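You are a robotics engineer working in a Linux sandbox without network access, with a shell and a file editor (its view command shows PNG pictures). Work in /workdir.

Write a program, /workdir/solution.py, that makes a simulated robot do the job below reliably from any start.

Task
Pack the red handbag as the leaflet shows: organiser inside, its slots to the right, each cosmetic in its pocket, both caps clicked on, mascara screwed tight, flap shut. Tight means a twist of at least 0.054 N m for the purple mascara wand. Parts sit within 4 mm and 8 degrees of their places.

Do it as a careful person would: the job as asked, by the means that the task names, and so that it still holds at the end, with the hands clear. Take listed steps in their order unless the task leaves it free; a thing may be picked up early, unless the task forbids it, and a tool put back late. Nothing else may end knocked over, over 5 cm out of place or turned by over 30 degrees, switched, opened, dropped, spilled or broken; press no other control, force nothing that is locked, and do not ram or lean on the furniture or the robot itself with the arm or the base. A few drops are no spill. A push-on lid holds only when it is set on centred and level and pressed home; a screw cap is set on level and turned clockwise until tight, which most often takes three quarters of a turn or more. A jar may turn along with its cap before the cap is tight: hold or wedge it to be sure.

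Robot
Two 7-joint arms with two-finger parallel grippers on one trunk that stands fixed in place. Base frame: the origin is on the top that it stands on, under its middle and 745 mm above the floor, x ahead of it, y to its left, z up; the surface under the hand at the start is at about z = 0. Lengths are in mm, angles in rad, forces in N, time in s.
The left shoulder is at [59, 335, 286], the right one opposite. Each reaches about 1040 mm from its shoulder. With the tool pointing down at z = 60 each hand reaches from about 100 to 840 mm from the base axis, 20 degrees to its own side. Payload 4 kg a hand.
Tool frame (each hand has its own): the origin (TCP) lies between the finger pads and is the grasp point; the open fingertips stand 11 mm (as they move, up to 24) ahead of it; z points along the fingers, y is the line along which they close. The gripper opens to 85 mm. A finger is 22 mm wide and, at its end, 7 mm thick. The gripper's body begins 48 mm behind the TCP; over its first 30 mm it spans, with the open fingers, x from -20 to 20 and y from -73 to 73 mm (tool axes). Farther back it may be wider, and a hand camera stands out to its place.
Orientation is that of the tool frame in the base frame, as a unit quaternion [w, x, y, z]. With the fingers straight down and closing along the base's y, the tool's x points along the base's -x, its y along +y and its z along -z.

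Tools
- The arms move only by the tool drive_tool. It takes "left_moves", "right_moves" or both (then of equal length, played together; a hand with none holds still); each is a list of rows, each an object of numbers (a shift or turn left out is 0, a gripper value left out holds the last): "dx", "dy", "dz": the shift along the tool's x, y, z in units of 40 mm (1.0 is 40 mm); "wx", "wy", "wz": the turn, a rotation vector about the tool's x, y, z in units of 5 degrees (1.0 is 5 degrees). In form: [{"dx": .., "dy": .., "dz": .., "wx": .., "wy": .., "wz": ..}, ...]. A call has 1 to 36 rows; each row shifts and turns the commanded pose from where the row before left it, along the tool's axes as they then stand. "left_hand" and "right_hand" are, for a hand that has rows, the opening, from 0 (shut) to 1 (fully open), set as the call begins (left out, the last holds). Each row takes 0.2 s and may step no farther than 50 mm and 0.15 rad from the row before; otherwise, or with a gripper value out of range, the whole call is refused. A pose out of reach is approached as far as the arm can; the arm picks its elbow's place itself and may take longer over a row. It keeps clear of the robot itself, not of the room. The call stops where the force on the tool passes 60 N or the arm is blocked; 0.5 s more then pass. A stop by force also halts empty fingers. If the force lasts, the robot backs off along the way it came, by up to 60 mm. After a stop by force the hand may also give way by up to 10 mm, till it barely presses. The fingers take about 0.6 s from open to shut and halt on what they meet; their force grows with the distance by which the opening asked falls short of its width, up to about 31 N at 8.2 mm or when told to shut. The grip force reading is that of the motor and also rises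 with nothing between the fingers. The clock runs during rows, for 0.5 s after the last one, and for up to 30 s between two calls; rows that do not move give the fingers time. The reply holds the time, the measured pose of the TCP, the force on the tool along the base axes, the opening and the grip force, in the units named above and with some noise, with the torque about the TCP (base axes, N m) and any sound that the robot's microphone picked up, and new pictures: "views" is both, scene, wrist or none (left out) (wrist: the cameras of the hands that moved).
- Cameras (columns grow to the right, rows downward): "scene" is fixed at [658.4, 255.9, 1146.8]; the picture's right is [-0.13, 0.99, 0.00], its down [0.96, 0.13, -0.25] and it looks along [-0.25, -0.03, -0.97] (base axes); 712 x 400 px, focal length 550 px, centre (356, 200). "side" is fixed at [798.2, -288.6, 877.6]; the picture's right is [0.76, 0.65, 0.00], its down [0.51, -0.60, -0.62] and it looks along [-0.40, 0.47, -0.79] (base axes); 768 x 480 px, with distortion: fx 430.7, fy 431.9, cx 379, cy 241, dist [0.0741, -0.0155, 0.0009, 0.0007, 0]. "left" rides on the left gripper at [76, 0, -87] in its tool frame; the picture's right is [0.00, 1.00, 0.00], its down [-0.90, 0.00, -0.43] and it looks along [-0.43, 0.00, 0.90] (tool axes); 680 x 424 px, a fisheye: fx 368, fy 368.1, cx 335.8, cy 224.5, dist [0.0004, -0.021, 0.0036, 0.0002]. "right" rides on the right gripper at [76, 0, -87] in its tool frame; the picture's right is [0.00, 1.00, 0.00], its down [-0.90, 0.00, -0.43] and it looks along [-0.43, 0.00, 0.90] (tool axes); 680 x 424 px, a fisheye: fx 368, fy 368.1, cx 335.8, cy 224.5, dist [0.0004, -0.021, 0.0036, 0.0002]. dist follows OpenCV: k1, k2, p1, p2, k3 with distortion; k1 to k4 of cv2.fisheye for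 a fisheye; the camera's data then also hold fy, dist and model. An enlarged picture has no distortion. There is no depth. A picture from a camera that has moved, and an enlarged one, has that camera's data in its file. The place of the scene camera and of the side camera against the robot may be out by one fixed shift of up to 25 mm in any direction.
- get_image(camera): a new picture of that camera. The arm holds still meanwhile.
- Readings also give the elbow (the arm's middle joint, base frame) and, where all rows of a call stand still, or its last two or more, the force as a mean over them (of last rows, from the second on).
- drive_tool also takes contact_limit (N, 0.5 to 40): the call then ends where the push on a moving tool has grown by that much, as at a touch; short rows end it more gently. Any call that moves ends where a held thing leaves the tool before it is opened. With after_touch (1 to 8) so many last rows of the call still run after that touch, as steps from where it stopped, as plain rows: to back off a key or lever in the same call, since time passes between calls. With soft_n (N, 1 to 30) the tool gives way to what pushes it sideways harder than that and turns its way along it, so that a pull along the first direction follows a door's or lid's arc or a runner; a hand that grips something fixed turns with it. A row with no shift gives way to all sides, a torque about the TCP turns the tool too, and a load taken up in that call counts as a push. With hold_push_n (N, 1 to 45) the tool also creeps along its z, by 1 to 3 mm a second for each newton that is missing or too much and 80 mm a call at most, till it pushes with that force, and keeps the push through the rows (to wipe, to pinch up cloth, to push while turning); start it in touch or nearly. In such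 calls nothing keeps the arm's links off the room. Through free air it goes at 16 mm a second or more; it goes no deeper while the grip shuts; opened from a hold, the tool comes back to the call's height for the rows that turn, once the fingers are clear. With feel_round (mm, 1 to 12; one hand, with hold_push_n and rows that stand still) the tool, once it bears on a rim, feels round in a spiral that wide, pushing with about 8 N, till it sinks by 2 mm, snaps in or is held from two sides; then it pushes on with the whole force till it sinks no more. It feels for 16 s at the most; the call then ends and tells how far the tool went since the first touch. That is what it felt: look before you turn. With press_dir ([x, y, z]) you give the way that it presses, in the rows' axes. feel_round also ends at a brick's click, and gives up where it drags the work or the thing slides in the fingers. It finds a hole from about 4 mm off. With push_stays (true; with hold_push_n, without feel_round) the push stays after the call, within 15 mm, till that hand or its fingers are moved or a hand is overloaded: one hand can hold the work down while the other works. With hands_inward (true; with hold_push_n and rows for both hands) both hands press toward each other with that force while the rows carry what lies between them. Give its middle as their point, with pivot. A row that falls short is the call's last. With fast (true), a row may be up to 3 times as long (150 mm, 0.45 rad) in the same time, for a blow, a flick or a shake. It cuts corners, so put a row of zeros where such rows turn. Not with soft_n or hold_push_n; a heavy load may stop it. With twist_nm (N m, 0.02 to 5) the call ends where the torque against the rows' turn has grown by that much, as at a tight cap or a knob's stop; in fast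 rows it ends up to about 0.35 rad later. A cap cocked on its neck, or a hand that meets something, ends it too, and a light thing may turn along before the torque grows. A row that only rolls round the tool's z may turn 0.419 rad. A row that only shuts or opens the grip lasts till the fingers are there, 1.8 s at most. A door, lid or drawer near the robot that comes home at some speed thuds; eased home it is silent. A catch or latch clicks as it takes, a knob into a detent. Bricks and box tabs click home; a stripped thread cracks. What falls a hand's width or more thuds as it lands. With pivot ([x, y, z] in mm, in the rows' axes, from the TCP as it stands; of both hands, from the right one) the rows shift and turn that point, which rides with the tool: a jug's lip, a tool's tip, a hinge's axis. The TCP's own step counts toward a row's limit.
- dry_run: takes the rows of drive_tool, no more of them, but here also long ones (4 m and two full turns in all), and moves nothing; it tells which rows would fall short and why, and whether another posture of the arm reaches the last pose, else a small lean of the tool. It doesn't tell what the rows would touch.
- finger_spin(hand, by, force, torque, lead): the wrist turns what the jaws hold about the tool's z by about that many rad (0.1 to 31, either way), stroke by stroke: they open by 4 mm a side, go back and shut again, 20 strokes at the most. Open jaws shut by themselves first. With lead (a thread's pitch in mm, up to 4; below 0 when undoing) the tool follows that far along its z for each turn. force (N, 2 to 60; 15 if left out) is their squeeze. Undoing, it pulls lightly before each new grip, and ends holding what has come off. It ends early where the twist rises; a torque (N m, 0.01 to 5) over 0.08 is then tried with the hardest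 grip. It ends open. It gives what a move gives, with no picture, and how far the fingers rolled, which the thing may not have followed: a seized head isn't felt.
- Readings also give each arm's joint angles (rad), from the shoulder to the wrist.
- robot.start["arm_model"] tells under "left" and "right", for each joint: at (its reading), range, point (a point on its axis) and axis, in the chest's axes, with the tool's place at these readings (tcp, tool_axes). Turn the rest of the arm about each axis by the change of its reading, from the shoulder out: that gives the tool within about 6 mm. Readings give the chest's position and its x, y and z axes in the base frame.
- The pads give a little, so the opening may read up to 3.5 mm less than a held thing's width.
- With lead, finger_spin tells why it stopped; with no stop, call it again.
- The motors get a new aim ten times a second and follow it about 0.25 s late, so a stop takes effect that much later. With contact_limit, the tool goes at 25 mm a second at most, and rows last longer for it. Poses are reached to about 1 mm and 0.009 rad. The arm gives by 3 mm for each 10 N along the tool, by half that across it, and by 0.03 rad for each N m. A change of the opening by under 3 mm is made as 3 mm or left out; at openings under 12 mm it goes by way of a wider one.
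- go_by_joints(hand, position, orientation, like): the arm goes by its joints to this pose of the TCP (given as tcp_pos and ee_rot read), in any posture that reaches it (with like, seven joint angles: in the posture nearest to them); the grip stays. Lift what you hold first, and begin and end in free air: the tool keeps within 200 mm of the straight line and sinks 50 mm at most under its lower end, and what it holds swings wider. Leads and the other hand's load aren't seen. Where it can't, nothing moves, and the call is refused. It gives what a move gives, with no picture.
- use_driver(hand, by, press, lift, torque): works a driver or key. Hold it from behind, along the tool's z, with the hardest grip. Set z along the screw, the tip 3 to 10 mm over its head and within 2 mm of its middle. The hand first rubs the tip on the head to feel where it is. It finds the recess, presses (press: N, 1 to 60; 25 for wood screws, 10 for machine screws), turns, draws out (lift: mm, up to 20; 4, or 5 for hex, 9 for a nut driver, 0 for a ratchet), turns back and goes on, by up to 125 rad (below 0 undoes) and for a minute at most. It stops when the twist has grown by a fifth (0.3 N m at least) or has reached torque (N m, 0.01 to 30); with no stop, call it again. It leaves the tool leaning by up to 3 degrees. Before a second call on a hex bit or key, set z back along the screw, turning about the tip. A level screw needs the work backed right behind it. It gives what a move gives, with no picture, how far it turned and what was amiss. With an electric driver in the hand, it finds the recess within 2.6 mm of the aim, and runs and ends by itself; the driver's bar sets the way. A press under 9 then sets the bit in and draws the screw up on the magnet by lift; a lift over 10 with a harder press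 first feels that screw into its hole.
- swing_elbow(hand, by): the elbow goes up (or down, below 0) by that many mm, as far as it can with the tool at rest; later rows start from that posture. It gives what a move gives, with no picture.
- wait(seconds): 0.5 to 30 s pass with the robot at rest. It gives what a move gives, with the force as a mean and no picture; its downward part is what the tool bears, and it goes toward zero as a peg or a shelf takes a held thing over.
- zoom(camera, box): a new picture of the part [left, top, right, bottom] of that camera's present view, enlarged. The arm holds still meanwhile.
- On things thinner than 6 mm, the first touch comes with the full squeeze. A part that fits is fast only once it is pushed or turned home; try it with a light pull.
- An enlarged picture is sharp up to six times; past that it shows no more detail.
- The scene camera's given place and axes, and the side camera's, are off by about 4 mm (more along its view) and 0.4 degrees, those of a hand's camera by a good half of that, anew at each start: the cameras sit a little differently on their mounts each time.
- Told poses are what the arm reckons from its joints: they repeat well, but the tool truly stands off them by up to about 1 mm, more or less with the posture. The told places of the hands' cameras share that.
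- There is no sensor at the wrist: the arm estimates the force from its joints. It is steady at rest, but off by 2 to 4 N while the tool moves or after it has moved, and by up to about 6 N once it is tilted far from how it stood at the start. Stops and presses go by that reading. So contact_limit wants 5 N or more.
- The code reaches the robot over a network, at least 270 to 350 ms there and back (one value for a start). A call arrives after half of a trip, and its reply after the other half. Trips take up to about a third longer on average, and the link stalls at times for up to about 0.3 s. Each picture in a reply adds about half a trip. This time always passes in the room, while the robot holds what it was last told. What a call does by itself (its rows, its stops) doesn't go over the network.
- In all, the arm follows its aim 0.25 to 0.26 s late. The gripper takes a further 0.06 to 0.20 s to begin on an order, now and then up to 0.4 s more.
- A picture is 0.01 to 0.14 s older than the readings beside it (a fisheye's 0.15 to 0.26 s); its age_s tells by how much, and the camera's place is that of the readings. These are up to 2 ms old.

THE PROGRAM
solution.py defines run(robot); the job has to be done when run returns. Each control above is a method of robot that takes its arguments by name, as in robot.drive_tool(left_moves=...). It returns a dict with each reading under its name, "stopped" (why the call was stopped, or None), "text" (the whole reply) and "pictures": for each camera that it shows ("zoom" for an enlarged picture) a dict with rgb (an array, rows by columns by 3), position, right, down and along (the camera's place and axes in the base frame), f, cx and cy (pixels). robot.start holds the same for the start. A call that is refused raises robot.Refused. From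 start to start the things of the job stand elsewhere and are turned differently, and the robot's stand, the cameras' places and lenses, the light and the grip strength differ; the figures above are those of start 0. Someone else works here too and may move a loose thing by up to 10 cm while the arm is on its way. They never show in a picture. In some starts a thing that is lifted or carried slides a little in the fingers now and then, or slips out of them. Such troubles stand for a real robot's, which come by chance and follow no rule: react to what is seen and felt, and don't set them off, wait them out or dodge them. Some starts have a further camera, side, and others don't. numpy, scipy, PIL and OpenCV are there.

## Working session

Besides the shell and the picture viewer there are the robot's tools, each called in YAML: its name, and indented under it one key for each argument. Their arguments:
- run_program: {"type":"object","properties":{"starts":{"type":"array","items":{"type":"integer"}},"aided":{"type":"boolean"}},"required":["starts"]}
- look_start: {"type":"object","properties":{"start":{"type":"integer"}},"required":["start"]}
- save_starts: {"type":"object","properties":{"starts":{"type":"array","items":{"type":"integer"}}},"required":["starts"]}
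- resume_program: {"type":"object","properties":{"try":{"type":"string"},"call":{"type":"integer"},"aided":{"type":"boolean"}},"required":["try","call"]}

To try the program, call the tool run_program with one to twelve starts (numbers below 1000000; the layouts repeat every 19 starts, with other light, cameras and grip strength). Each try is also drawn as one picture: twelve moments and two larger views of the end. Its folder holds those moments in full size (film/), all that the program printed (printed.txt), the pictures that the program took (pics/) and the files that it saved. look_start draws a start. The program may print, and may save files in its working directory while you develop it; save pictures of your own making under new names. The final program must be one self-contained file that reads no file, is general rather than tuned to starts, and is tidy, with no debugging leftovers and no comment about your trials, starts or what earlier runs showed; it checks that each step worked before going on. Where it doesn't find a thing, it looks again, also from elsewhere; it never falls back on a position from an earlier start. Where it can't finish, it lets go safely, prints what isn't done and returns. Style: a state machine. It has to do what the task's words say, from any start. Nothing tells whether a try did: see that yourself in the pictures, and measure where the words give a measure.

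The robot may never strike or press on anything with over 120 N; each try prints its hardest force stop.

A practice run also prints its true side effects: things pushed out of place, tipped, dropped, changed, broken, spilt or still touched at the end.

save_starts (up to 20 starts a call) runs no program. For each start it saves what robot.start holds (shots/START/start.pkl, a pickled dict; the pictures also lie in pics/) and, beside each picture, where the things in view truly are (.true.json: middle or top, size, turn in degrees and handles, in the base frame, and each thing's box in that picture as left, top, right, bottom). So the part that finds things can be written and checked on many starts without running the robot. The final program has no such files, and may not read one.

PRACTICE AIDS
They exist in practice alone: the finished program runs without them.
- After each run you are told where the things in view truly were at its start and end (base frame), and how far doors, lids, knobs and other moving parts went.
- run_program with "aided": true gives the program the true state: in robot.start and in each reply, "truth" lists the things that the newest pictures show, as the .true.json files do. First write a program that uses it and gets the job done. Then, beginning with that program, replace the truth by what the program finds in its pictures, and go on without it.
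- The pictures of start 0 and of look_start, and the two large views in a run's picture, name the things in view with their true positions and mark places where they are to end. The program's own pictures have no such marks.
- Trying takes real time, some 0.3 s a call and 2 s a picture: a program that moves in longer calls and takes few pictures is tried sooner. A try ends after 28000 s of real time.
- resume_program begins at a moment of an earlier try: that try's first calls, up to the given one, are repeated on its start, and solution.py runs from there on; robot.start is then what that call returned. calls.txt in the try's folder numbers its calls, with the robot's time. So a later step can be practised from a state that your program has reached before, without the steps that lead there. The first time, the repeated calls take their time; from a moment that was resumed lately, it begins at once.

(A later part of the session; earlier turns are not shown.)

```bash
cd /workdir && cat src/d_world.py
```

```text
# ---------------------------------------------------------------- what is known of the table

FLAT, ON_SIDE = rotvec([QUARTER, 0, 0]), rotvec([0, QUARTER, 0])


def upright(place):
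    return bool(place.axis[2] > 0.9)


def lying(place):
    return bool(abs(place.axis[2]) < 0.5)


def postures(thing):
    """The axes that the thing can have when it rests on a level top."""
    turns = [about_z(angle) for angle in np.radians(np.arange(0, 360, 20))]
    if isinstance(thing, Turned):
        return [np.eye(3)] + [turn @ FLAT for turn in turns]
    if isinstance(thing, Slab):
        return [turn @ tilt for tilt in (np.eye(3), FLAT, ON_SIDE) for turn in turns[:9]]
    return turns


class Patch:
    """The part of a view round a point, as a grid of rays, against which places of a thing are tried."""

    def __init__(self, world, view, thing, centre, radius):
        self.thing, self.eye = thing, view.eye
        sight = unit(centre - self.eye)
        across = unit(np.cross(sight, view.told_axes[1]))
        steps = np.linspace(-radius, radius, int(np.clip(radius, 44, 64)))
        points = centre + (steps[:, None, None] * across + steps[None, :, None] * np.cross(sight, across)).reshape(-1, 3)
        pixels = view.project(points)
        self.rays, self.cell = unit(points - self.eye), (steps[1] - steps[0]) ** 2
        self.colours = sorted({solid.colour for solid in thing.solids} & {thing.colour, "red"})
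        self.depth, theirs = world.depth(self.eye, self.rays, [thing], view.screens)
        shown = view.shows(pixels, 1) & (sight @ view.told_axes[2] > 0.3)
        self.depth[~shown] = 0.0
        self.seen = np.array([view.coloured(colour, pixels) & shown for colour in self.colours])
        self.unexplained = self.seen & np.array([(theirs != colour) & (theirs != "hand") for colour in self.colours])
        self.blobs = cv2.connectedComponents(self.unexplained.any(0).reshape(len(steps), -1).astype(np.uint8))[1].ravel()

    def compare(self, place):
        """The rays that should show the thing's colours if it were there, and those that do in the blobs that it meets."""
        entries = self.thing.entries(place.within(self.eye), self.rays @ place.axes)
        front = entries.min(0) < self.depth
        tints = np.array([str(solid.colour) for solid in self.thing.solids])[entries.argmin(0)]
        met = np.isin(self.blobs, self.blobs[front]) if self.blobs[front].any() else True
        return np.array([front & (tints == colour) for colour in self.colours]), self.seen & front | self.unexplained & met

    def overlap(self, place):
        """The areas, in square mm, where picture and model agree and where either has the colours."""
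        expected, seen = self.compare(place)
        return np.array([(expected & seen).sum(), (expected | seen).sum() * expected.any()]) * self.cell

    def aligned(self, place, limit):
        """The place, shifted on the level by at most limit so that its colour is centred on what is seen."""
        expected, seen = (rays[self.colours.index(self.thing.colour)] for rays in self.compare(place))
        if not expected.any() or not seen.any():
            return place
        here, there = self.rays[expected].mean(0), self.rays[seen].mean(0)
        shift = (place.out(self.thing.middle)[2] - self.eye[2]) * (there / there[2] - here / here[2])
        return place.shifted(shift * min(1.0, limit / (np.linalg.norm(shift) + 1e-9)))


class World:
    """The places of the things that have been found."""

    def __init__(self, shoulders):
        posts = [disc(55.0, 0.0, 70.0), disc(35.0, 0.0, 900.0)]
        for x, y, z in shoulders:
            posts += [disc(54.0, 0.0, z, at=(x, y)), disc(68.0, z - 70.0, z + 400.0, at=(x, y))]
        self.places = {Thing("robot", None, posts): Place(np.zeros(3))}

    def others(self, without):
        return [(thing, place) for thing, place in self.places.items() if thing not in without]

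    def inside_board(self, p):
        """How far the point lies within the board's edge."""
        return float((BOARD.half - np.abs(self.places[BOARD].within(p)[:2])).min()) if BOARD in self.places else -np.inf

    def in_bag(self, p):
        return BAG in self.places and bool(BAG.inside.distance(at_height(self.places[BAG].within(p), RIM)) < 0)

    def supports(self, thing, p, slack):
        """The heights of the tops that the thing may rest on within slack of this point."""
        if isinstance(thing, Bag):
            return [0.0]
        inside = self.inside_board(p)
        heights = [BOARD_TOP] * int(inside > -slack) + [0.0] * int(inside < slack)
        if self.in_bag(p):
            lined = thing is not ORGANISER and ORGANISER in self.places and self.in_bag(self.places[ORGANISER].origin)
            heights.append(BAG_FLOOR + DECK * lined)
        return heights

    @staticmethod
    def resting(thing, axes, p, height):
        """The place of the thing with these axes, on a top of this height, with its middle over p."""
        low = 0.0 if isinstance(thing, Bag) else (thing.corners @ axes.T)[:, 2].min()
        return Place(at_height(p - axes @ thing.middle, height - low), axes)

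    def clearance(self, points, without=(), enough=30.0):
        """The least distance of the points from the things, if that is less than enough."""
        least = enough
        for thing, place in self.others(without):
            q = place.within(points)
            near = (np.abs(q - thing.middle) < np.abs(thing.corners - thing.middle).max(0) + max(least, 0.0)).all(1)
            if near.any():
                least = min(least, thing.distance(q[near]).min())
        return float(least)

    def room(self, points, poses, without=(), enough=30.0):
        """The same, with the table counted in, for points that ride through these poses."""
        for pose in poses:
            moved = pose.out(points)
            enough = self.clearance(moved, without, min(enough, moved[:, 2].min()))
            if enough < 0.0:
                break
        return enough

    def depth(self, eye, rays, without=(), screens=()):
        """How far along each ray the nearest thing is, and its colour."""
        nearest, colours = np.full(len(rays), np.inf), np.full(len(rays), None)
        for thing, place in [*self.others(without), *screens]:
            line = place.out(thing.middle) - eye
            near = np.flatnonzero(line @ line - (rays @ line) ** 2 < thing.radius**2)
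            if len(near):
                entries = thing.entries(place.within(eye), rays[near] @ place.axes)
                closer = entries.min(0) < nearest[near]
                nearest[near[closer]] = entries.min(0)[closer]
                colours[near[closer]] = np.array([solid.colour for solid in thing.solids], object)[entries.argmin(0)[closer]]
        return nearest, colours

    def visible(self, eye, points, without=(), screens=()):
        return self.depth(eye, unit(points - eye), without, screens)[0] > np.linalg.norm(points - eye, axis=1) - 1.5

    def balance(self, view):
        """Learn the camera's grey from the board, once that is in view."""
        if BOARD in self.places and not view.camera.balanced:
            points = self.places[BOARD].out(np.mgrid[-150:151:10, -370:371:10, BOARD_TOP:BOARD_TOP + 1].reshape(3, -1).T)
            pixels = view.project(points)
            keep = view.shows(pixels) & self.visible(view.eye, points, (), view.screens)
            if keep.sum() > 100:
                view.camera.grey = np.median(view.sample(view.rgb, pixels[keep, None])[:, 0], 0)
                view.camera.balanced = True

    def outline(self, thing, place, view, hide):
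        """The thing's contour in the base frame; with hide, less what it or anything else hides."""
        groups, eye = [], place.within(view.eye)
        for points, tangents, outward, colour, visible in thing.outline(eye):
            if hide and visible.any():
                beside = points + 0.8 * outward
                own = thing.entries(eye, unit(beside - eye)).min(0) > np.linalg.norm(beside - eye, axis=1) - 1.5
                both_sides = place.out(np.concatenate([beside, points - 2.0 * outward]))
                visible = visible & own & self.visible(view.eye, both_sides, [thing], view.screens).reshape(2, -1).all(0)
            groups.append((place.out(points), tangents @ place.axes.T, outward @ place.axes.T, colour, visible))
        return groups

    def fit(self, views, thing, guess, frame, spread, reaches=(4.0, 2.0, 1.0, 0.6), mount_spread=None):
        """Refine a place by the edges; spread is how far it may shift along and turn about the frame's axes.

        Gives the place and the share of its outline that was found.
        """
        free, inner = np.flatnonzero(spread), frame.inverse() @ guess

        def moved(values):
            change = np.zeros(6)
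            change[free] = values
            return frame.nudged(change) @ inner

        values, share = fit_edges(views, lambda v, view, hide: self.outline(thing, moved(v), view, hide),
                                  np.zeros(len(free)), np.array(spread, float)[free], reaches, mount_spread)
        return moved(values), share

    def refit(self, views, thing, guess, reaches=(4.0, 2.0, 1.0, 0.6), mount_spread=None):
        """The same for a thing that rests on a level top."""
        turn = 0.0 if isinstance(thing, Turned) and not lying(guess) else reaches[0] / thing.radius
        spread = [reaches[0], reaches[0], 0, 0, 0, turn]
        return self.fit(views, thing, guess, Place(guess.out(thing.middle)), spread, reaches, mount_spread)

    def hollowness(self, view, thing, place):
        """By what share the middle of the end that faces the camera is darker than its rim, and which end that is."""
        end = thing.length * (place.within(view.eye)[2] > thing.middle[2])
        bore, outer = thing.hollow[1], thing.half[0]
        rim, middle = (np.concatenate([ring([0, 0, end], radius, 24)[0] for radius in radii])
                       for radii in ([(bore + outer) / 2], [0.25 * bore, 0.5 * bore, 0.7 * bore]))
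        levels = []
        for points in (place.out(rim), place.out(middle)):
            pixels = view.project(points)
            keep = view.shows(pixels) & self.visible(view.eye, points, [thing], view.screens)
            if keep.mean() < 0.4:
                return None, end
            levels.append(np.median(view.sample(view.rgb, pixels[keep, None]).sum(-1)))
        return 1.0 - levels[1] / levels[0], end

    def evidence(self, view, thing, place):
        """How many points of the thing's outline are found in the view, less a part of those that are not."""
        place, share = self.refit([view], thing, place)
        groups = self.outline(thing, place, view, True)
        return (share - 0.3) * sum((visible & view.shows(view.project(points))).sum() for points, *_, visible in groups)

    def oriented(self, views, thing, place):
        """The place of a round thing, turned end for end if its opening or its neck is seen at the other end."""
        if not (thing.hollow or isinstance(thing, Turned) and lying(place)):
            return place
        other, vote = place @ Place(2 * thing.body.place.origin, rotvec([0, np.pi, 0])), 0.0
        if not self.fits_in(thing, other):
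            return place
        for view in views:
            if thing.hollow:
                darker, end = self.hollowness(view, thing, self.refit([view], thing, place)[0])
                vote += 0.0 if darker is None else (darker - 0.15) * (1 if end == thing.hollow[0] else -1)
            else:
                vote += self.evidence(view, thing, place) - self.evidence(view, thing, other)
        return other if vote < 0 else place

    def fits_in(self, thing, place):
        """Whether the thing can be there without reaching far into the board or the bag."""
        return all(other.distance(self.places[other].within(place.out(thing.skin))).min() > -5.0
                   for other in (BOARD, BAG) if other in self.places and thing is not BAG)

    def patches(self, views, thing, place, margin=22.0):
        return [Patch(self, view, thing, place.out(thing.middle), thing.radius + margin) for view in views]

    @staticmethod
    def agreement(patches, place, slack=3.0):
        """How well the colours bear this place out, from 0 to 1; each view may be off by slack."""
        shared, either = sum(patch.overlap(patch.aligned(place, slack)) for patch in patches)
        return shared / max(either, 1.0) * min(1.0, shared / 120.0)

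    def borne_out(self, views, thing, place, slack=3.0):
        return self.agreement(self.patches(views, thing, place), place, slack)

    def blobs(self, view, thing):
        """The points, at the height of the thing's middle, of patches of its colour that nothing known explains."""
        mask = cv2.morphologyEx(view.coloured(thing.colour).astype(np.uint8), cv2.MORPH_CLOSE, np.ones((3, 3)))
        count, labels, stats, _ = cv2.connectedComponentsWithStats(mask)
        found = []
        for k in np.flatnonzero(stats[1:, 4] >= 12) + 1:
            pixels = np.argwhere(labels == k)[::1 + stats[k, 4] // 400, ::-1].astype(float)
            theirs = self.depth(view.eye, view.rays(pixels), [thing], view.screens)[1]
            new = (theirs != thing.colour) & (theirs != "hand") & ((theirs != "red") | (thing.colour not in ("pink", "black")))
            if new.mean() > 0.3:
                point = view.on_level(pixels[new].mean(0), thing.middle[2])
                area = stats[k, 4] * new.mean() * (np.linalg.norm(point - view.eye) / view.focal[0]) ** 2
                if 0.04 < area / thing.radius**2 < 8.0 and 50 < np.linalg.norm(point[:2]) < 950 and point[0] > -50:
                    found.append((area, point))
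        return [point for _, point in sorted(found, key=lambda blob: -blob[0])[:4]]

    def candidates(self, view, thing, point):
        """The likeliest places of the thing for the blob at this point."""
        patch, trials = Patch(self, view, thing, point, thing.radius + 30.0), []

        def trial(axes, p, height):
            place = self.resting(thing, axes, p, height)
            for _ in range(2):
                place = patch.aligned(place, 60.0)
            return self.agreement([patch], place, 0.0), height, place

        for height in self.supports(thing, point, 40.0):
            found = sorted((trial(axes, point, height) for axes in postures(thing)), key=lambda t: -t[0] - 0.2 * upright(t[2]))
            trials += [entry for entry in found[:3] if entry[0] > 0.25]
        for best in trials:
            for angle in (0.12, 0.06, 0.03) * (lying(best[2]) or not isinstance(thing, Turned)):
                _, height, place = best
                turned = [trial(about_z(a) @ place.axes, place.out(thing.middle), height) for a in (-angle, angle)]
                best = max([best] + turned, key=lambda t: t[0])
            if best[1] in self.supports(thing, best[2].out(thing.middle), 4.0) and self.fits_in(thing, best[2]):
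                yield best[2]

    def search(self, views, thing, likely=(), newest=2):
        """The place that best explains the views, and how well it does.

        The likely places are tried, and all that fit a patch of the thing's colour in the newest views.
        """
        best = (None, 0.0)
        for view in views[-newest:]:
            guesses = [(place, 0.0) for point in self.blobs(view, thing) for place in self.candidates(view, thing, point)]
            for place, bonus in guesses + [(place, 0.08) for place in likely]:
                place, share = self.refit([view], thing, place, (4.0 + thing.radius / 30, 2.5, 1.2))
                score = 0.75 * self.borne_out(views, thing, place) + 0.25 * share + bonus
                best = max(best, (place, score), key=lambda entry: entry[1])
        return best
```

```bash
cd /workdir && cat src/e_hands.py
```

```text
# ---------------------------------------------------------------- hands

PARKS = {"left": Place.hand([285, 600, 400], 0.8), "right": Place.hand([300, -420, 380], -0.3)}
CRUISE, WIDE, TOUCH = 150.0, 85.0, 6.0


class Hand(Arm):
    """An arm with its camera and its load, which keeps clear of what is known to be on the table."""

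    def __init__(self, robot, side, world):
        super().__init__(robot, side)
        picture = robot.start["pictures"][side]
        self.world, self.camera = world, Camera(picture)
        self.lens = self.pose.inverse() @ Place(picture["position"], np.transpose([picture[k] for k in CAMERA_AXES]))
        self.thing, self.hold, self.width, self.parked = None, None, 0.0, False

    def call(self, name, **arguments):
        super().call(name, **arguments)
        if self.thing:
            self.world.places[self.thing] = self.pose @ self.hold
            if self.opening < self.width - 3.0:
                thing, self.thing = self.thing, None
                raise Trouble(f"the {thing.name} slipped out of the fingers")

    def view(self, picture):
        return View(picture, self.camera, [(hand_shape(round(self.opening), False), self.pose)])

    def look(self):
        view = self.view(self.ask("get_image", camera=self.side)["pictures"][self.side])
        self.world.balance(view)
        return view

    def zoom(self, *groups, margin=14):
        """An enlarged picture of these groups of points."""
        lens = self.pose @ self.lens
        whole = View({**self.camera.picture, "position": lens.origin, **dict(zip(CAMERA_AXES, lens.axes.T))}, self.camera)
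        pixels = whole.project(np.concatenate(groups))
        low, high = np.maximum(pixels.min(0) - margin, 0), np.minimum(pixels.max(0) + margin, [whole.width, whole.height])
        if (high - low).min() < 2 * margin:
            return self.look()
        return self.view(self.ask("zoom", camera=self.side, box=[*low.tolist(), *high.tolist()])["pictures"]["zoom"])

    def bulk(self, opening):
        """Points on the hand and its load, in the tool's frame."""
        points = hand_shape(round(opening)).skin
        return np.concatenate([points, self.hold.out(self.thing.skin)]) if self.thing else points

    def room(self, points, *poses):
        return self.world.room(points, poses, [self.thing])

    def cleared(self, pose, opening):
        """The pose, raised until the hand is well clear of everything."""
        while self.room(self.bulk(opening), pose) < 12.0 and pose.origin[2] < 450:
            pose = pose.shifted(15.0 * UP)
        return pose

    def vantage(self, eye, point, psi):
        """A pose, turned to about psi, that has the camera at eye and the point in the clear part of its picture."""
        for turn in sorted(np.radians(np.arange(-180, 180, 15)), key=abs):
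            for lean in (0.3, 0.0, 0.55):
                pose = Place.hand(eye, psi + turn, lean).nudged(np.r_[-self.lens.origin, 0, 0, 0])
                x, y, z = (pose @ self.lens).within(point)
                if abs(x) < 0.7 * z and -0.42 * z < y < 0.15 * z and self.may_reach(pose):
                    if self.room(self.bulk(WIDE), pose, pose.shifted(40 * UP)) > 20.0 and self.reaches(pose):
                        return pose
        return None

    def move(self, *goals, **options):
        if not self.go(*goals, **options):
            raise Trouble(f"the {self.side} hand was held up on its way")

    def aloft(self, pose):
        """The pose, raised as far into the free air as the arm may take it."""
        higher = [pose.raised_to(z) for z in (360.0, 330.0, 300.0, 270.0) if z > pose.origin[2]]
        return next(filter(self.reaches, higher), pose)

    def route(self, goal, points):
        """The corners of the lowest way across to over the goal that is clear for these points on the hand."""
        best = (-np.inf, None)
        for floor in np.arange(CRUISE, 340.0, 30.0):
            ends = [pose.shifted(max(0.0, floor - pose.out(points)[:, 2].min()) * UP) for pose in (self.pose, goal)]
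            corners = [pose.shifted(max(0.0, floor - pose.out(points)[:, 2].min()) * UP) for pose in self.swing(*ends)]
            corners = ends[:1] + corners + ends[1:]
            room = min(self.world.clearance(pose.out(points), [self.thing], 12.0) for pose in ends[:1] + between(corners, 30.0))
            best = max(best, (room - floor / 100, corners), key=lambda entry: entry[0])
            if room >= 12.0:
                break
        return best[1]

    def travel(self, goal, opening=None):
        """Go up, across and down to the goal; across by the joints if rows can't do it."""
        first, *corners = self.route(goal, self.bulk(max(self.opening, opening or 0.0)))
        if self.off(first) > 3.0:
            self.move(first)
        self.parked, way = False, between([self.pose] + corners)
        strained = self.prepare(way)[1]
        if strained or not self.follow(way, opening=opening):
            if not strained and self.reading["stopped"]:
                raise Trouble(f"the {self.side} hand was stopped on its way")
            self.go(self.aloft(self.pose))
            self.jump(self.aloft(corners[-1]))
            self.move(corners[-1], opening=opening)
        self.raise_elbow(150.0)
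        if self.off(goal) > 3.0:
            self.move(goal)

    def withdraw(self):
        """Let go of what isn't carried, and get out and up from wherever the hand is."""
        if self.lift > TOUCH:
            self.ease()
        if not self.thing and self.read("gripper_force") > 5.0 and self.opening > 2.0:
            self.grip(self.opening + 6.0)
        lowest = self.pose.out(self.bulk(self.opening))[:, 2].min()
        if lowest < CRUISE:
            out = self.pose if self.thing else self.pose.backed(40.0)
            self.go(out, out.raised_to(max(out.origin[2], self.pose.origin[2] + CRUISE - lowest)), step=25.0)

    def park(self):
        if not self.parked:
            self.travel(PARKS[self.side])
            self.raise_elbow()
            self.parked = True

    def feel(self, goal, step=4.0):
        """Move to the goal, but stop at a touch; tell how far short of it the hand ended."""
        self.go(goal, step=step, contact_limit=TOUCH)
        return float(np.linalg.norm(self.pose.origin - goal.origin))

    def take(self, thing, width):
        """Shut the jaws on the thing."""
        if not width - 4.5 < self.grip(0.0) < width + 2.5:
            self.grip(width + 10.0)
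            raise Trouble(f"the {thing.name} is not between the fingers")
        self.thing, self.width = thing, self.opening
        self.hold = self.pose.inverse() @ self.world.places[thing]

    def release(self, spare):
        self.thing = None
        self.grip(self.width + spare)

    def put_down(self):
        """Lower the load, if there is one, until it touches, and let go."""
        if self.thing:
            self.feel(self.pose.shifted(-(self.pose.out(self.bulk(self.opening))[:, 2].min() + 4.0) * UP), 3.0)
            self.release(12.0)

    def check_hold(self, view):
        """Find where the load now sits between the pads; a slide or a tilt has to fit clearly better than none."""
        thing, pads, held = self.thing, self.pose.backed(7.0 - tip_reach(self.width)), self.pose @ self.hold
        patches, best = self.world.patches([view], thing, held), (0.3, held)
        for slide, tilt in ((0, 0), (4, 0), (9, 0), (15, 0), (0, -0.1), (0, 0.1), (0, -0.28), (0, 0.28)):
            guess = pads.nudged([0, 0, slide, 0, tilt, 0]) @ pads.inverse() @ held
            spread = [0.5 if slide else 1.2, 1.2, 3.0 if slide else 0.4, 0.01, 0.08 if tilt else 0.012, 0.01]
            place, share = self.world.fit([view], thing, guess, pads, spread, (3.0, 1.5, 1.0, 0.6))
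            score = (share + self.world.agreement(patches, place, 0.0)) / 2 - 0.08 * bool(slide) - 0.14 * bool(tilt)
            best = max(best, (score, place), key=lambda entry: entry[0])
        self.hold, self.world.places[thing] = self.pose.inverse() @ best[1], best[1]

    def roll(self, angle, **options):
        rows = int(np.ceil(abs(angle) / 0.33))
        return self.drive([[0, 0, 0, 0, 0, angle / rows]] * rows + [np.zeros(6)], **options)

    def rewind(self):
        """Roll anticlockwise to near the wrist's stop; gives the stroke that is then free."""
        self.roll(self.sign * self.read("joint angles")[6] - 2.3)
        return 4.6

    def bear(self, force):
        """Push along the fingers with this force."""
        self.drive([np.zeros(6)] * 6, hold_push_n=force)

    def ease(self):
        """Take the push off."""
        self.drive([[0, 0, -0.32 * max(self.lift, 0.0) - 1.0, 0, 0, 0], np.zeros(6), np.zeros(6)])


# ---------------------------------------------------------------- grasps

class Grasp:
    """A way to hold a thing: the hand's pose, the width between the pads and how awkward it is."""

    def __init__(self, pose, width, cost, direct=False):
        self.pose, self.width, self.cost, self.direct = pose, width, cost, direct
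        self.hand = self.opening = self.way_out = self.landing = None


def standing_grasps(thing, place, psi):
    """From above or at a lean; psi is the turn that the hand will have when it packs the thing."""
    round_ = isinstance(thing, Turned)
    for number, (point, turn, width) in enumerate(thing.holds):
        tips = place.out(thing.middle) + about_z(place.yaw) @ (np.array(point, float) - thing.middle)
        for extra in np.radians(np.arange(-180, 180, 15)) if round_ else (0.0, np.pi):
            for lean in np.radians([0, -9, 9, -18, 18, -30, 30, -45, 45]):
                pose = Place.hand(tips, (psi if round_ else place.yaw + turn) + extra, lean).backed(tip_reach(width))
                direct = upright(place) and number == 0 and lean == 0 and (round_ or extra == 0)
                yield Grasp(pose, width, 0.1 * abs(extra) + (0.0 if direct else 2.0 + 0.3 * number + abs(lean)), direct)


def lying_grasps(thing, place):
    """Across its body, leaning toward its head so that it can be stood up; or, for a plain tube, by its ends."""
    body, round_, axis = thing.body, isinstance(thing, Turned), bearing(place.axis)
    floor = place.out(thing.middle)[2] - thing.half[0] if round_ else place.out(thing.corners)[:, 2].min()
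    width = 2 * body.half[0 if round_ or abs(place.axes[2, 0]) < 0.5 else 1]
    tips = place.out(max(11.0, body.place.origin[2] - 5.0) * UP)
    for side, sign in ((0.0, -1.0), (np.pi, 1.0)):
        for lean in np.radians([45, 36, 54, 28, 15, 0]):
            for tilt in np.radians([0, -10, 10, -20, 20] if round_ else [0]):
                pose = Place(tips, rotvec(tilt * place.axis) @ Place.hand(tips, axis + side, sign * lean).axes)
                pose = pose.backed(tip_reach(width))
                low = min(pose.out(hand_shape(round(w), False).skin)[:, 2].min() for w in (width, width + 8))
                deeper = min(4.0, (low - floor - 2.0) / -pose.axis[2])
                if deeper > -1.5:
                    yield Grasp(pose.backed(-deeper), width, 2.0 + abs(lean - np.pi / 4) + 2 * abs(tilt),
                                thing is WAND and lean > 0.7 and tilt == 0)
    if round_ and len(thing.sections) == 1:
        for side in (-QUARTER, QUARTER):
            for aside in (0.0, -3.5, 3.5, -7.0, 7.0):
                tips = at_height(place.out(thing.middle), floor + 3.0) + aside * heading(axis + side)
                yield Grasp(Place.hand(tips, axis + side).backed(tip_reach(thing.length)), thing.length, 2.5 + 0.05 * abs(aside))


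class Planner:
    """Chooses how a thing is taken up and, where it can't be packed from that grasp, where it is set down first."""

    HOVER = 70.0

    def __init__(self, world, hands):
        self.world, self.hands = world, hands

    def plan(self, thing, place, limit=np.inf):
        """The least awkward grasp that works, or None."""
        psi = self.world.places[BAG].yaw + thing.holds[0][1]
        grasps = lying_grasps(thing, place) if lying(place) else standing_grasps(thing, place, psi)
        options = [(grasp, hand) for grasp in grasps for hand in self.hands]
        costs = [grasp.cost + (hand is not self.hands[0]) * (1.0 + 2.0 * grasp.direct) for grasp, hand in options]
        best = None
        for number in np.argsort(costs):
            if costs[number] >= limit:
                break
            grasp, hand = options[number]
            grasp = Grasp(grasp.pose, grasp.width, costs[number], grasp.direct and hand is self.hands[0])
            if self.work_out(grasp, hand, thing, place, limit):
                best, limit = grasp, grasp.cost
        return best

    def work_out(self, grasp, hand, thing, place, limit):
        """Fill in the grasp's details and tell whether it can be done at less than this cost."""
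        pose, hover = grasp.pose, grasp.pose.backed(self.HOVER)
        if not hand.may_reach(pose):
            return False
        way_in = [pose.backed(back) for back in (8.0, 35.0)] + [hover.shifted(up * UP) for up in (0, 45, 90, 140)]
        rooms = {}
        for spare in (14.0, 8.0):
            opening = min(WIDE, grasp.width + spare)
            skin = hand_shape(round(opening)).skin
            if self.world.room(skin, [pose], [thing]) > 1.0:
                rooms[opening] = min(self.world.room(skin, way_in, [thing], 8.0), spare / 2 + 1.0)
        if not rooms:
            return False
        grasp.hand, grasp.opening = hand, max(rooms, key=rooms.get)
        grasp.cost += 0.03 * (8.0 - rooms[grasp.opening]) ** 2 + 0.5 * max(0.0, abs(hand.twist(pose)) - 2.0)
        if rooms[grasp.opening] < 1.5 or grasp.cost >= limit:
            return False
        hold = pose.inverse() @ place
        grasp.way_out = self.way_out(thing, grasp, hold)
        if grasp.way_out is None or not hand.reaches(pose, hover, grasp.way_out[-1]):
            return False
        grasp.cost += 0.5 * (len(grasp.way_out) > 1)
        if not grasp.direct:
            grasp.landing = self.landing(hand, thing, hold, grasp.width, [np.eye(3)])
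            if grasp.landing is None and not upright(place) and grasp.cost + 2.5 < limit:
                grasp.cost += 2.5
                turns = [0.0] if lying(place) else [-QUARTER, QUARTER]
                tilts = [rotvec(turn * pose.axes[:, 1]) @ place.axes for turn in turns]
                grasp.landing = self.landing(hand, thing, hold, grasp.width, tilts)
        return (grasp.direct or grasp.landing is not None) and grasp.cost < limit

    def way_out(self, thing, grasp, hold):
        """Poses that lead straight up with the load, or first sideways from under what overhangs it."""
        hand, load = hand_shape(round(grasp.width)).skin, hold.out(thing.skin)
        rise = CRUISE - grasp.pose.out(np.concatenate([hand, load]))[:, 2].min()
        slides = [length * heading(a * np.pi / 4) for length in (50.0, 110.0) for a in range(8)]
        for slide in [None] + slides:
            low = [] if slide is None else [grasp.pose.shifted(5.0 * UP + share * slide) for share in (0.0, 0.3, 0.65, 1.0)]
            high = [([grasp.pose] + low)[-1].shifted(up * UP) for up in np.linspace(15.0, rise, 7)]
            if (self.world.room(hand, low + high, [thing], 2.0) > 1.5 and self.world.room(load, low[1:], [thing], 2.0) > 0.5
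                    and self.world.room(load, high, [thing, BOARD, STAND], 2.0) > 1.5):
                return low[:1] + low[-1:] + high[-1:]
        return None

    def spots(self, thing):
        """A few points on the board with much room round them."""
        board = self.world.places[BOARD]
        holes, found = board.out(list(RESTS.values())), []
        points = board.out(np.mgrid[-120:121:20, -340:341:20, BOARD_TOP:BOARD_TOP + 1].reshape(3, -1).T)
        rooms = [min(self.world.clearance(p + np.outer([10, 60, 120, 190], UP), [thing, BOARD], 90.0),
                     self.world.inside_board(p) + 20.0, np.linalg.norm((holes - p)[:, :2], axis=1).min() + 10.0)
                 - 0.02 * apart(p, self.world.places[thing].origin) for p in points]
        for number in np.argsort(rooms)[::-1]:
            if len(found) < 4 and rooms[number] > 30.0 and all(apart(points[number], p) > 70.0 for p in found):
                found.append(points[number])
        return found

    def landing(self, hand, thing, hold, width, tilts):
        """A place on the board, with one of these tilts, where the hand can leave the thing nearer to being packed."""
        skin, yaw = hand_shape(round(min(WIDE, width + 14.0))).skin, self.world.places[BAG].yaw
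        if (hold.axis[2] > 0.0 or thing is WAND) and any(tilt[2, 2] > 0.9 for tilt in tilts):
            return None
        for spot in self.spots(thing):
            places = [self.world.resting(thing, about_z(yaw + turn) @ tilt, spot, BOARD_TOP)
                      for tilt in tilts for turn in np.radians(np.arange(0, 360, 20))]
            for place in sorted(places, key=lambda p: abs(hand.twist(p @ hold.inverse()))):
                pose = place @ hold.inverse()
                around = [pose.shifted(up * UP) for up in (12, 50, 100, 150)] + [pose.backed(back) for back in (30, 60)]
                if (hand.may_reach(pose) and self.world.room(skin, [pose], [thing]) > 1.0
                        and self.world.room(skin, around, [thing], 10.0) > 9.0
                        and self.world.room(thing.skin, [place.shifted(up * UP) for up in (15, 60, 110)], [thing], 12.0) > 10.0
                        and hand.reaches(pose, around[3], around[-1]) and self.plan(thing, place, 1.0 if upright(place) else 4.0)):
                    return place
        return None
```

```bash
cd /workdir && sed -n 1,270p src/f_job.py
```

```text
# ---------------------------------------------------------------- the job

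ORDER = (ORGANISER, PERFUME, MASCARA, LIPSTICK, PERFUME_CAP, LIPSTICK_CAP, WAND, COMPACT, CARTON, SERUM)
# Points in the board's frame from over which the board and the table round it can be seen.
SWEEP = [(20, 60, 0), (70, -290, 0), (-170, -250, 0), (-190, -110, 0), (210, -60, 0), (-60, -470, 0), (210, 260, 0),
         (-90, 330, 0), (-240, 130, 0)]
FOUND, TRIES = 0.55, 8
# Under this push the tube's foot holds against more than the twist that seats the wand.
SCREW_PUSH = 32.0


class State(Enum):
    (SURVEY, CALIBRATE, CHOOSE, FIND, GRASP, SET_DOWN, INSERT, PRESS, SCREW, CHECK, CENTRE, SHUT, LATCH, RECOVER, LEAVE,
     END) = range(16)


class Job:
    """The state machine: each state has a method of its name, which gives the next state or raises Trouble."""

    def __init__(self, robot):
        self.robot = robot
        self.world = World([Arm(robot, side).shoulder for side in PARKS])
        self.places = self.world.places
        self.hands = [Hand(robot, side, self.world) for side in PARKS]
        self.planner = Planner(self.world, self.hands)
        self.hand, self.thing, self.plan = self.hands[0], ORGANISER, None
        self.views, self.sure, self.packed = [], set(), []
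        self.calibrated = self.clicked = self.closed = False
        self.failed, self.troubles = None, 0

    def run(self):
        state = State.SURVEY
        while state is not State.END:
            try:
                state = getattr(self, state.name.lower())()
            except Trouble as trouble:
                print(f"{state.name.lower()}: {trouble}")
                if state is not State.RECOVER:
                    self.failed = state
                self.troubles += 1
                state = State.RECOVER if self.troubles < TRIES else State.LEAVE
        undone = [thing.name for thing in ORDER if thing not in self.packed] + ["flap"] * (not self.closed)
        print(f"Not done: {', '.join(undone)}." if undone else "The handbag is packed and shut.")

    # ------------------------------------------------------------ places

    def seat(self, thing):
        """Where the thing belongs."""
        if thing is ORGANISER:
            return self.places[BAG].shifted(BAG_FLOOR * UP)
        if thing in POCKETS:
            return self.places[ORGANISER] @ Place([0.0, POCKETS[thing], POCKET_FLOOR])
        body, height = SEATS[thing]
        return self.seat(body).shifted(height * UP)

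    @staticmethod
    def entry(thing):
        """How far over its seat the thing first meets what it goes into or onto."""
        if thing in SEATS:
            return SEATS[thing][0].length - SEATS[thing][1]
        return RIM - BAG_FLOOR if thing is ORGANISER else DECK - POCKET_FLOOR

    def place_organiser(self, place):
        self.places[ORGANISER] = place
        self.places.update({thing: self.seat(thing) for thing in self.packed if thing is not ORGANISER})

    def outline(self, thing):
        return self.places[thing].out(thing.corners)

    # ------------------------------------------------------------ looking

    def use(self, hand):
        if hand is not self.hand:
            self.hand.park()
            self.hand = hand
        return hand

    def regard(self, point, eyes, psi=None, hands=None):
        """Bring a hand's camera to one of the eyes to see the point; gives that hand, or None."""
        for hand in hands or sorted(self.hands, key=lambda hand: hand is not self.hand):
            for eye in eyes:
                pose = hand.vantage(eye, point, hand.radial(point) + hand.twist(hand.pose) if psi is None else psi)
                if pose:
                    self.use(hand).travel(pose, None if hand.thing else WIDE)
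                    return hand
        return None

    def overlook(self, point, psi=None, hands=None, height=440.0):
        """A picture from high over the point, in a list that is empty where no hand gets there."""
        asides = [0.0] + [length * heading(k * QUARTER) for length in (70.0, 150.0) for k in range(4)]
        eyes = [at_height(point, z) + aside for aside in asides for z in (height, height + 60.0)]
        hand = self.regard(at_height(point, 30.0), eyes, psi, hands)
        return [hand.look()] if hand else []

    def sight_bag(self, guesses):
        """Find the bag from over each of these places in turn."""
        self.places.pop(BAG, None)
        for guess in guesses:
            if not self.calibrated:
                self.hands.sort(key=lambda hand: apart(hand.shoulder, guess.origin))
                for hand in self.hands:
                    hand.front = heading(guess.yaw)
            views = self.overlook(guess.out([15, 40, 0]), guess.yaw, self.hands[:1], 480.0)
            place, score = self.world.search(views, BAG)
            if score > FOUND:
                self.places[BAG] = place
                return views
        raise Trouble("the handbag is not to be seen")

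    def hunt(self, missing, views, points, likely=()):
        """Search the views for the missing things, and look from over these points until all are found."""
        newest = len(views)
        for point in [None] + points:
            if point is not None:
                more = self.overlook(point)
                views, newest = views + more, len(more)
            results = {}
            while missing and newest:
                results.update({thing: self.world.search(views, thing, likely, newest) for thing in missing if thing not in results})
                best = max(results, key=lambda thing: results[thing][1])
                if results[best][1] < FOUND:
                    break
                self.places[best] = results[best][0]
                missing.remove(best)
                results = {thing: result for thing, result in results.items() if thing.colour != best.colour}
            if not missing:
                break

    def inspect(self, thing, likely):
        """Make sure of a loose thing's place and posture from two sides."""
        place = self.places[thing]
        middle, views = place.out(thing.middle), []
        axis = bearing(place.axis) if lying(place) else self.hand.radial(middle) + QUARTER
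        for side in (axis, axis + np.pi):
            eyes = [middle + distance * (np.sin(slope) * heading(side + aside) + np.cos(slope) * UP)
                    for slope in (0.6, 0.35) for aside in (0.0, -0.45, 0.45, -0.9, 0.9) for distance in (290.0, 400.0)]
            eyes = [eye for eye in eyes if self.world.visible(eye, place.out(thing.corners), [thing]).mean() > 0.7]
            hand = self.regard(middle, eyes)
            if hand:
                views.append(hand.zoom(middle + (thing.radius + 35.0) * np.r_[np.eye(3), -np.eye(3)]))
        place, score = self.world.search(views, thing, likely)
        if views and score < FOUND:
            del self.places[thing]
            raise Trouble(f"the {thing.name} is not where it seemed to be")
        if views:
            self.places[thing] = self.world.oriented(views, thing, self.world.refit(views, thing, place)[0])

    def confirm(self, view, thing, least_share=0.2):
        """Refine the thing's place from a close picture."""
        place, share = self.world.refit([view], thing, self.places[thing], (6.0, 3.0, 1.5, 0.7))
        if share < least_share or self.world.borne_out([view], thing, place) < 0.45:
            raise Trouble(f"the {thing.name} is no longer where it was")
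        if thing is ORGANISER:
            self.place_organiser(place)
        self.places[thing] = place

    # ------------------------------------------------------------ states that look

    def survey(self):
        """Find the bag, the board and every thing, first where the board has a place for it."""
        guesses = []
        for hand in self.hands:
            hand.park()
        for name in {"scene", "side"} & set(self.robot.start["pictures"]):
            picture = self.hand.ask("get_image", camera=name)["pictures"][name]
            guesses.append(self.world.search([View(picture, Camera(picture))], BAG))
        guesses = [place for place, score in sorted(guesses, key=lambda guess: -guess[1]) if score > 0.3]
        self.views = self.sight_bag(guesses + [Place([380.0, y, 0.0]) for y in (300.0, 0.0, -300.0)])
        board = self.places[BOARD] = self.places[BAG] @ Place([-10.0, 0.0, 0.0])
        self.views += self.overlook(board.out(SWEEP[1]), board.yaw)
        board = self.places[BOARD] = self.world.refit(self.views, BOARD, board, (8.0, 4.0, 2.0, 1.0))[0]
        self.places.update({thing: board @ Place(rest) for thing, rest in RESTS.items()} | {LEAFLET: board})
        self.sure = {thing for thing in ORDER[1:] if self.world.borne_out(self.views, thing, self.places[thing]) > 0.45}
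        missing = [thing for thing in ORDER if thing not in self.sure]
        for thing in missing:
            self.places.pop(thing, None)
        self.hunt(missing, self.views, list(board.out(SWEEP[2:])))
        return State.CALIBRATE if ORGANISER in self.places else State.FIND

    def calibrate(self):
        """Learn how the working hand's camera sits on its mount, from three sides of the organiser."""
        hand, place, views = self.use(self.hands[0]), self.places[ORGANISER], []
        for twist in (1.3, 0.0, -1.3):
            psi = hand.radial(place.origin) + twist
            hand.travel(hand.cleared(Place.hand(place.origin + 208.0 * UP - 40.0 * heading(psi), psi), WIDE), WIDE)
            views.append(hand.zoom(place.out(ORGANISER.corners), margin=25))
            if self.world.borne_out(views[-1:], ORGANISER, place, 15.0) < 0.6:
                raise Trouble("the organiser is no longer where it was")
        place = self.world.search(views[1:2], ORGANISER, [place])[0]
        place, share = self.world.refit(views, ORGANISER, place, (6.0, 4.0, 2.0, 1.0, 0.6), [3.0] * 3 + [0.006] * 3)
        if share < 0.6:
            hand.camera.mount[:] = 0.0
            raise Trouble("the pictures of the organiser do not agree")
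        self.places[ORGANISER], self.calibrated = place, True
        views = [view for view in self.views if view.camera is hand.camera]
        for thing in (BAG, BOARD):
            self.places[thing] = self.world.refit(views, thing, self.places[thing], (5.0, 2.5, 1.2))[0]
        self.places.update({thing: self.places[BOARD] @ Place(RESTS[thing]) for thing in self.sure | {STAND}})
        self.sure.add(ORGANISER)
        return State.CHOOSE

    def choose(self):
        self.failed, self.troubles = None, 0
        self.thing = next((thing for thing in ORDER if thing not in self.packed), None)
        if self.thing is None:
            return State.SHUT
        return State.GRASP if self.thing in self.sure else State.FIND

    def find(self):
        """Find the thing anew: near where it was, then all over the table."""
        thing, board = self.thing, self.places[BOARD]
        likely = [board @ Place(RESTS[thing])] if thing in RESTS else []
        likely += [self.seat(thing)] * (self.failed is not None)
        if self.failed is not None or thing not in self.places:
            last = self.places.pop(thing, self.hand.pose).origin
            points = sorted(board.out(SWEEP), key=lambda point: apart(point, last))
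            self.hunt([thing], [], [last] + points, likely)
        if thing not in self.places:
            raise Trouble(f"the {thing.name} is not to be seen")
        if not self.calibrated:
            return State.CALIBRATE
        seat, place = self.seat(thing), self.places[thing]
        if upright(place) and np.linalg.norm(place.origin - seat.origin) < (12.0 if thing is ORGANISER else 5.0):
            return self.after_insertion()
        self.inspect(thing, likely)
        self.sure.add(thing)
        return State.GRASP

    def check(self):
        """See that the thing sits in its place, or feel for its top where the picture leaves a doubt."""
        thing, hand = self.thing, self.use(self.hands[0])
        seat = self.seat(thing)
        self.places[thing] = seat
        if thing is not ORGANISER:
            hand.travel(hand.cleared(Place.hand(at_height(seat.origin, 215.0), seat.yaw + thing.holds[0][1]), WIDE), WIDE)
            view = hand.zoom(self.outline(ORGANISER), self.outline(thing))
            self.confirm(view, ORGANISER)
            self.places[thing] = seat = self.seat(thing)
            if self.world.borne_out([view], thing, seat, 1.5) < 0.45:
                hand.grip(0.0)
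                self.touch_top(thing, 2.0)
                hand.withdraw()
            self.packed.append(thing)
        return State.CENTRE if thing in (ORGANISER, WAND, SERUM) else State.CHOOSE

    # ------------------------------------------------------------ states that handle

    def grasp(self):
        thing = self.thing
        place = self.places[thing]
        if isinstance(thing, Slab) and upright(place) and np.cos(place.yaw - self.places[BAG].yaw) < 0:
            place = self.places[thing] = Place.level(place.origin, place.yaw + np.pi)
        plan = self.plan = self.planner.plan(thing, place)
        if plan is None:
            raise Trouble(f"no hand can get at the {thing.name}")
        hand = self.use(plan.hand)
        hand.travel(plan.pose.backed(Planner.HOVER), plan.opening)
        view = hand.zoom(self.outline(thing), margin=25)
        self.confirm(view, thing)
        correction = self.places[thing] @ place.inverse()
        pose = correction @ plan.pose
        hand.move(pose.backed(30.0), step=20.0)
        if hand.feel(pose) > 2.5:
            raise Trouble(f"the fingers met something on their way to the {thing.name}")
        hand.take(thing, plan.width)
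        hand.move(*[correction @ pose for pose in plan.way_out], step=20.0)
        return State.INSERT if plan.direct else State.SET_DOWN

    def set_down(self):
        """Leave the thing on a free part of the board, from where it can be taken up better."""
```

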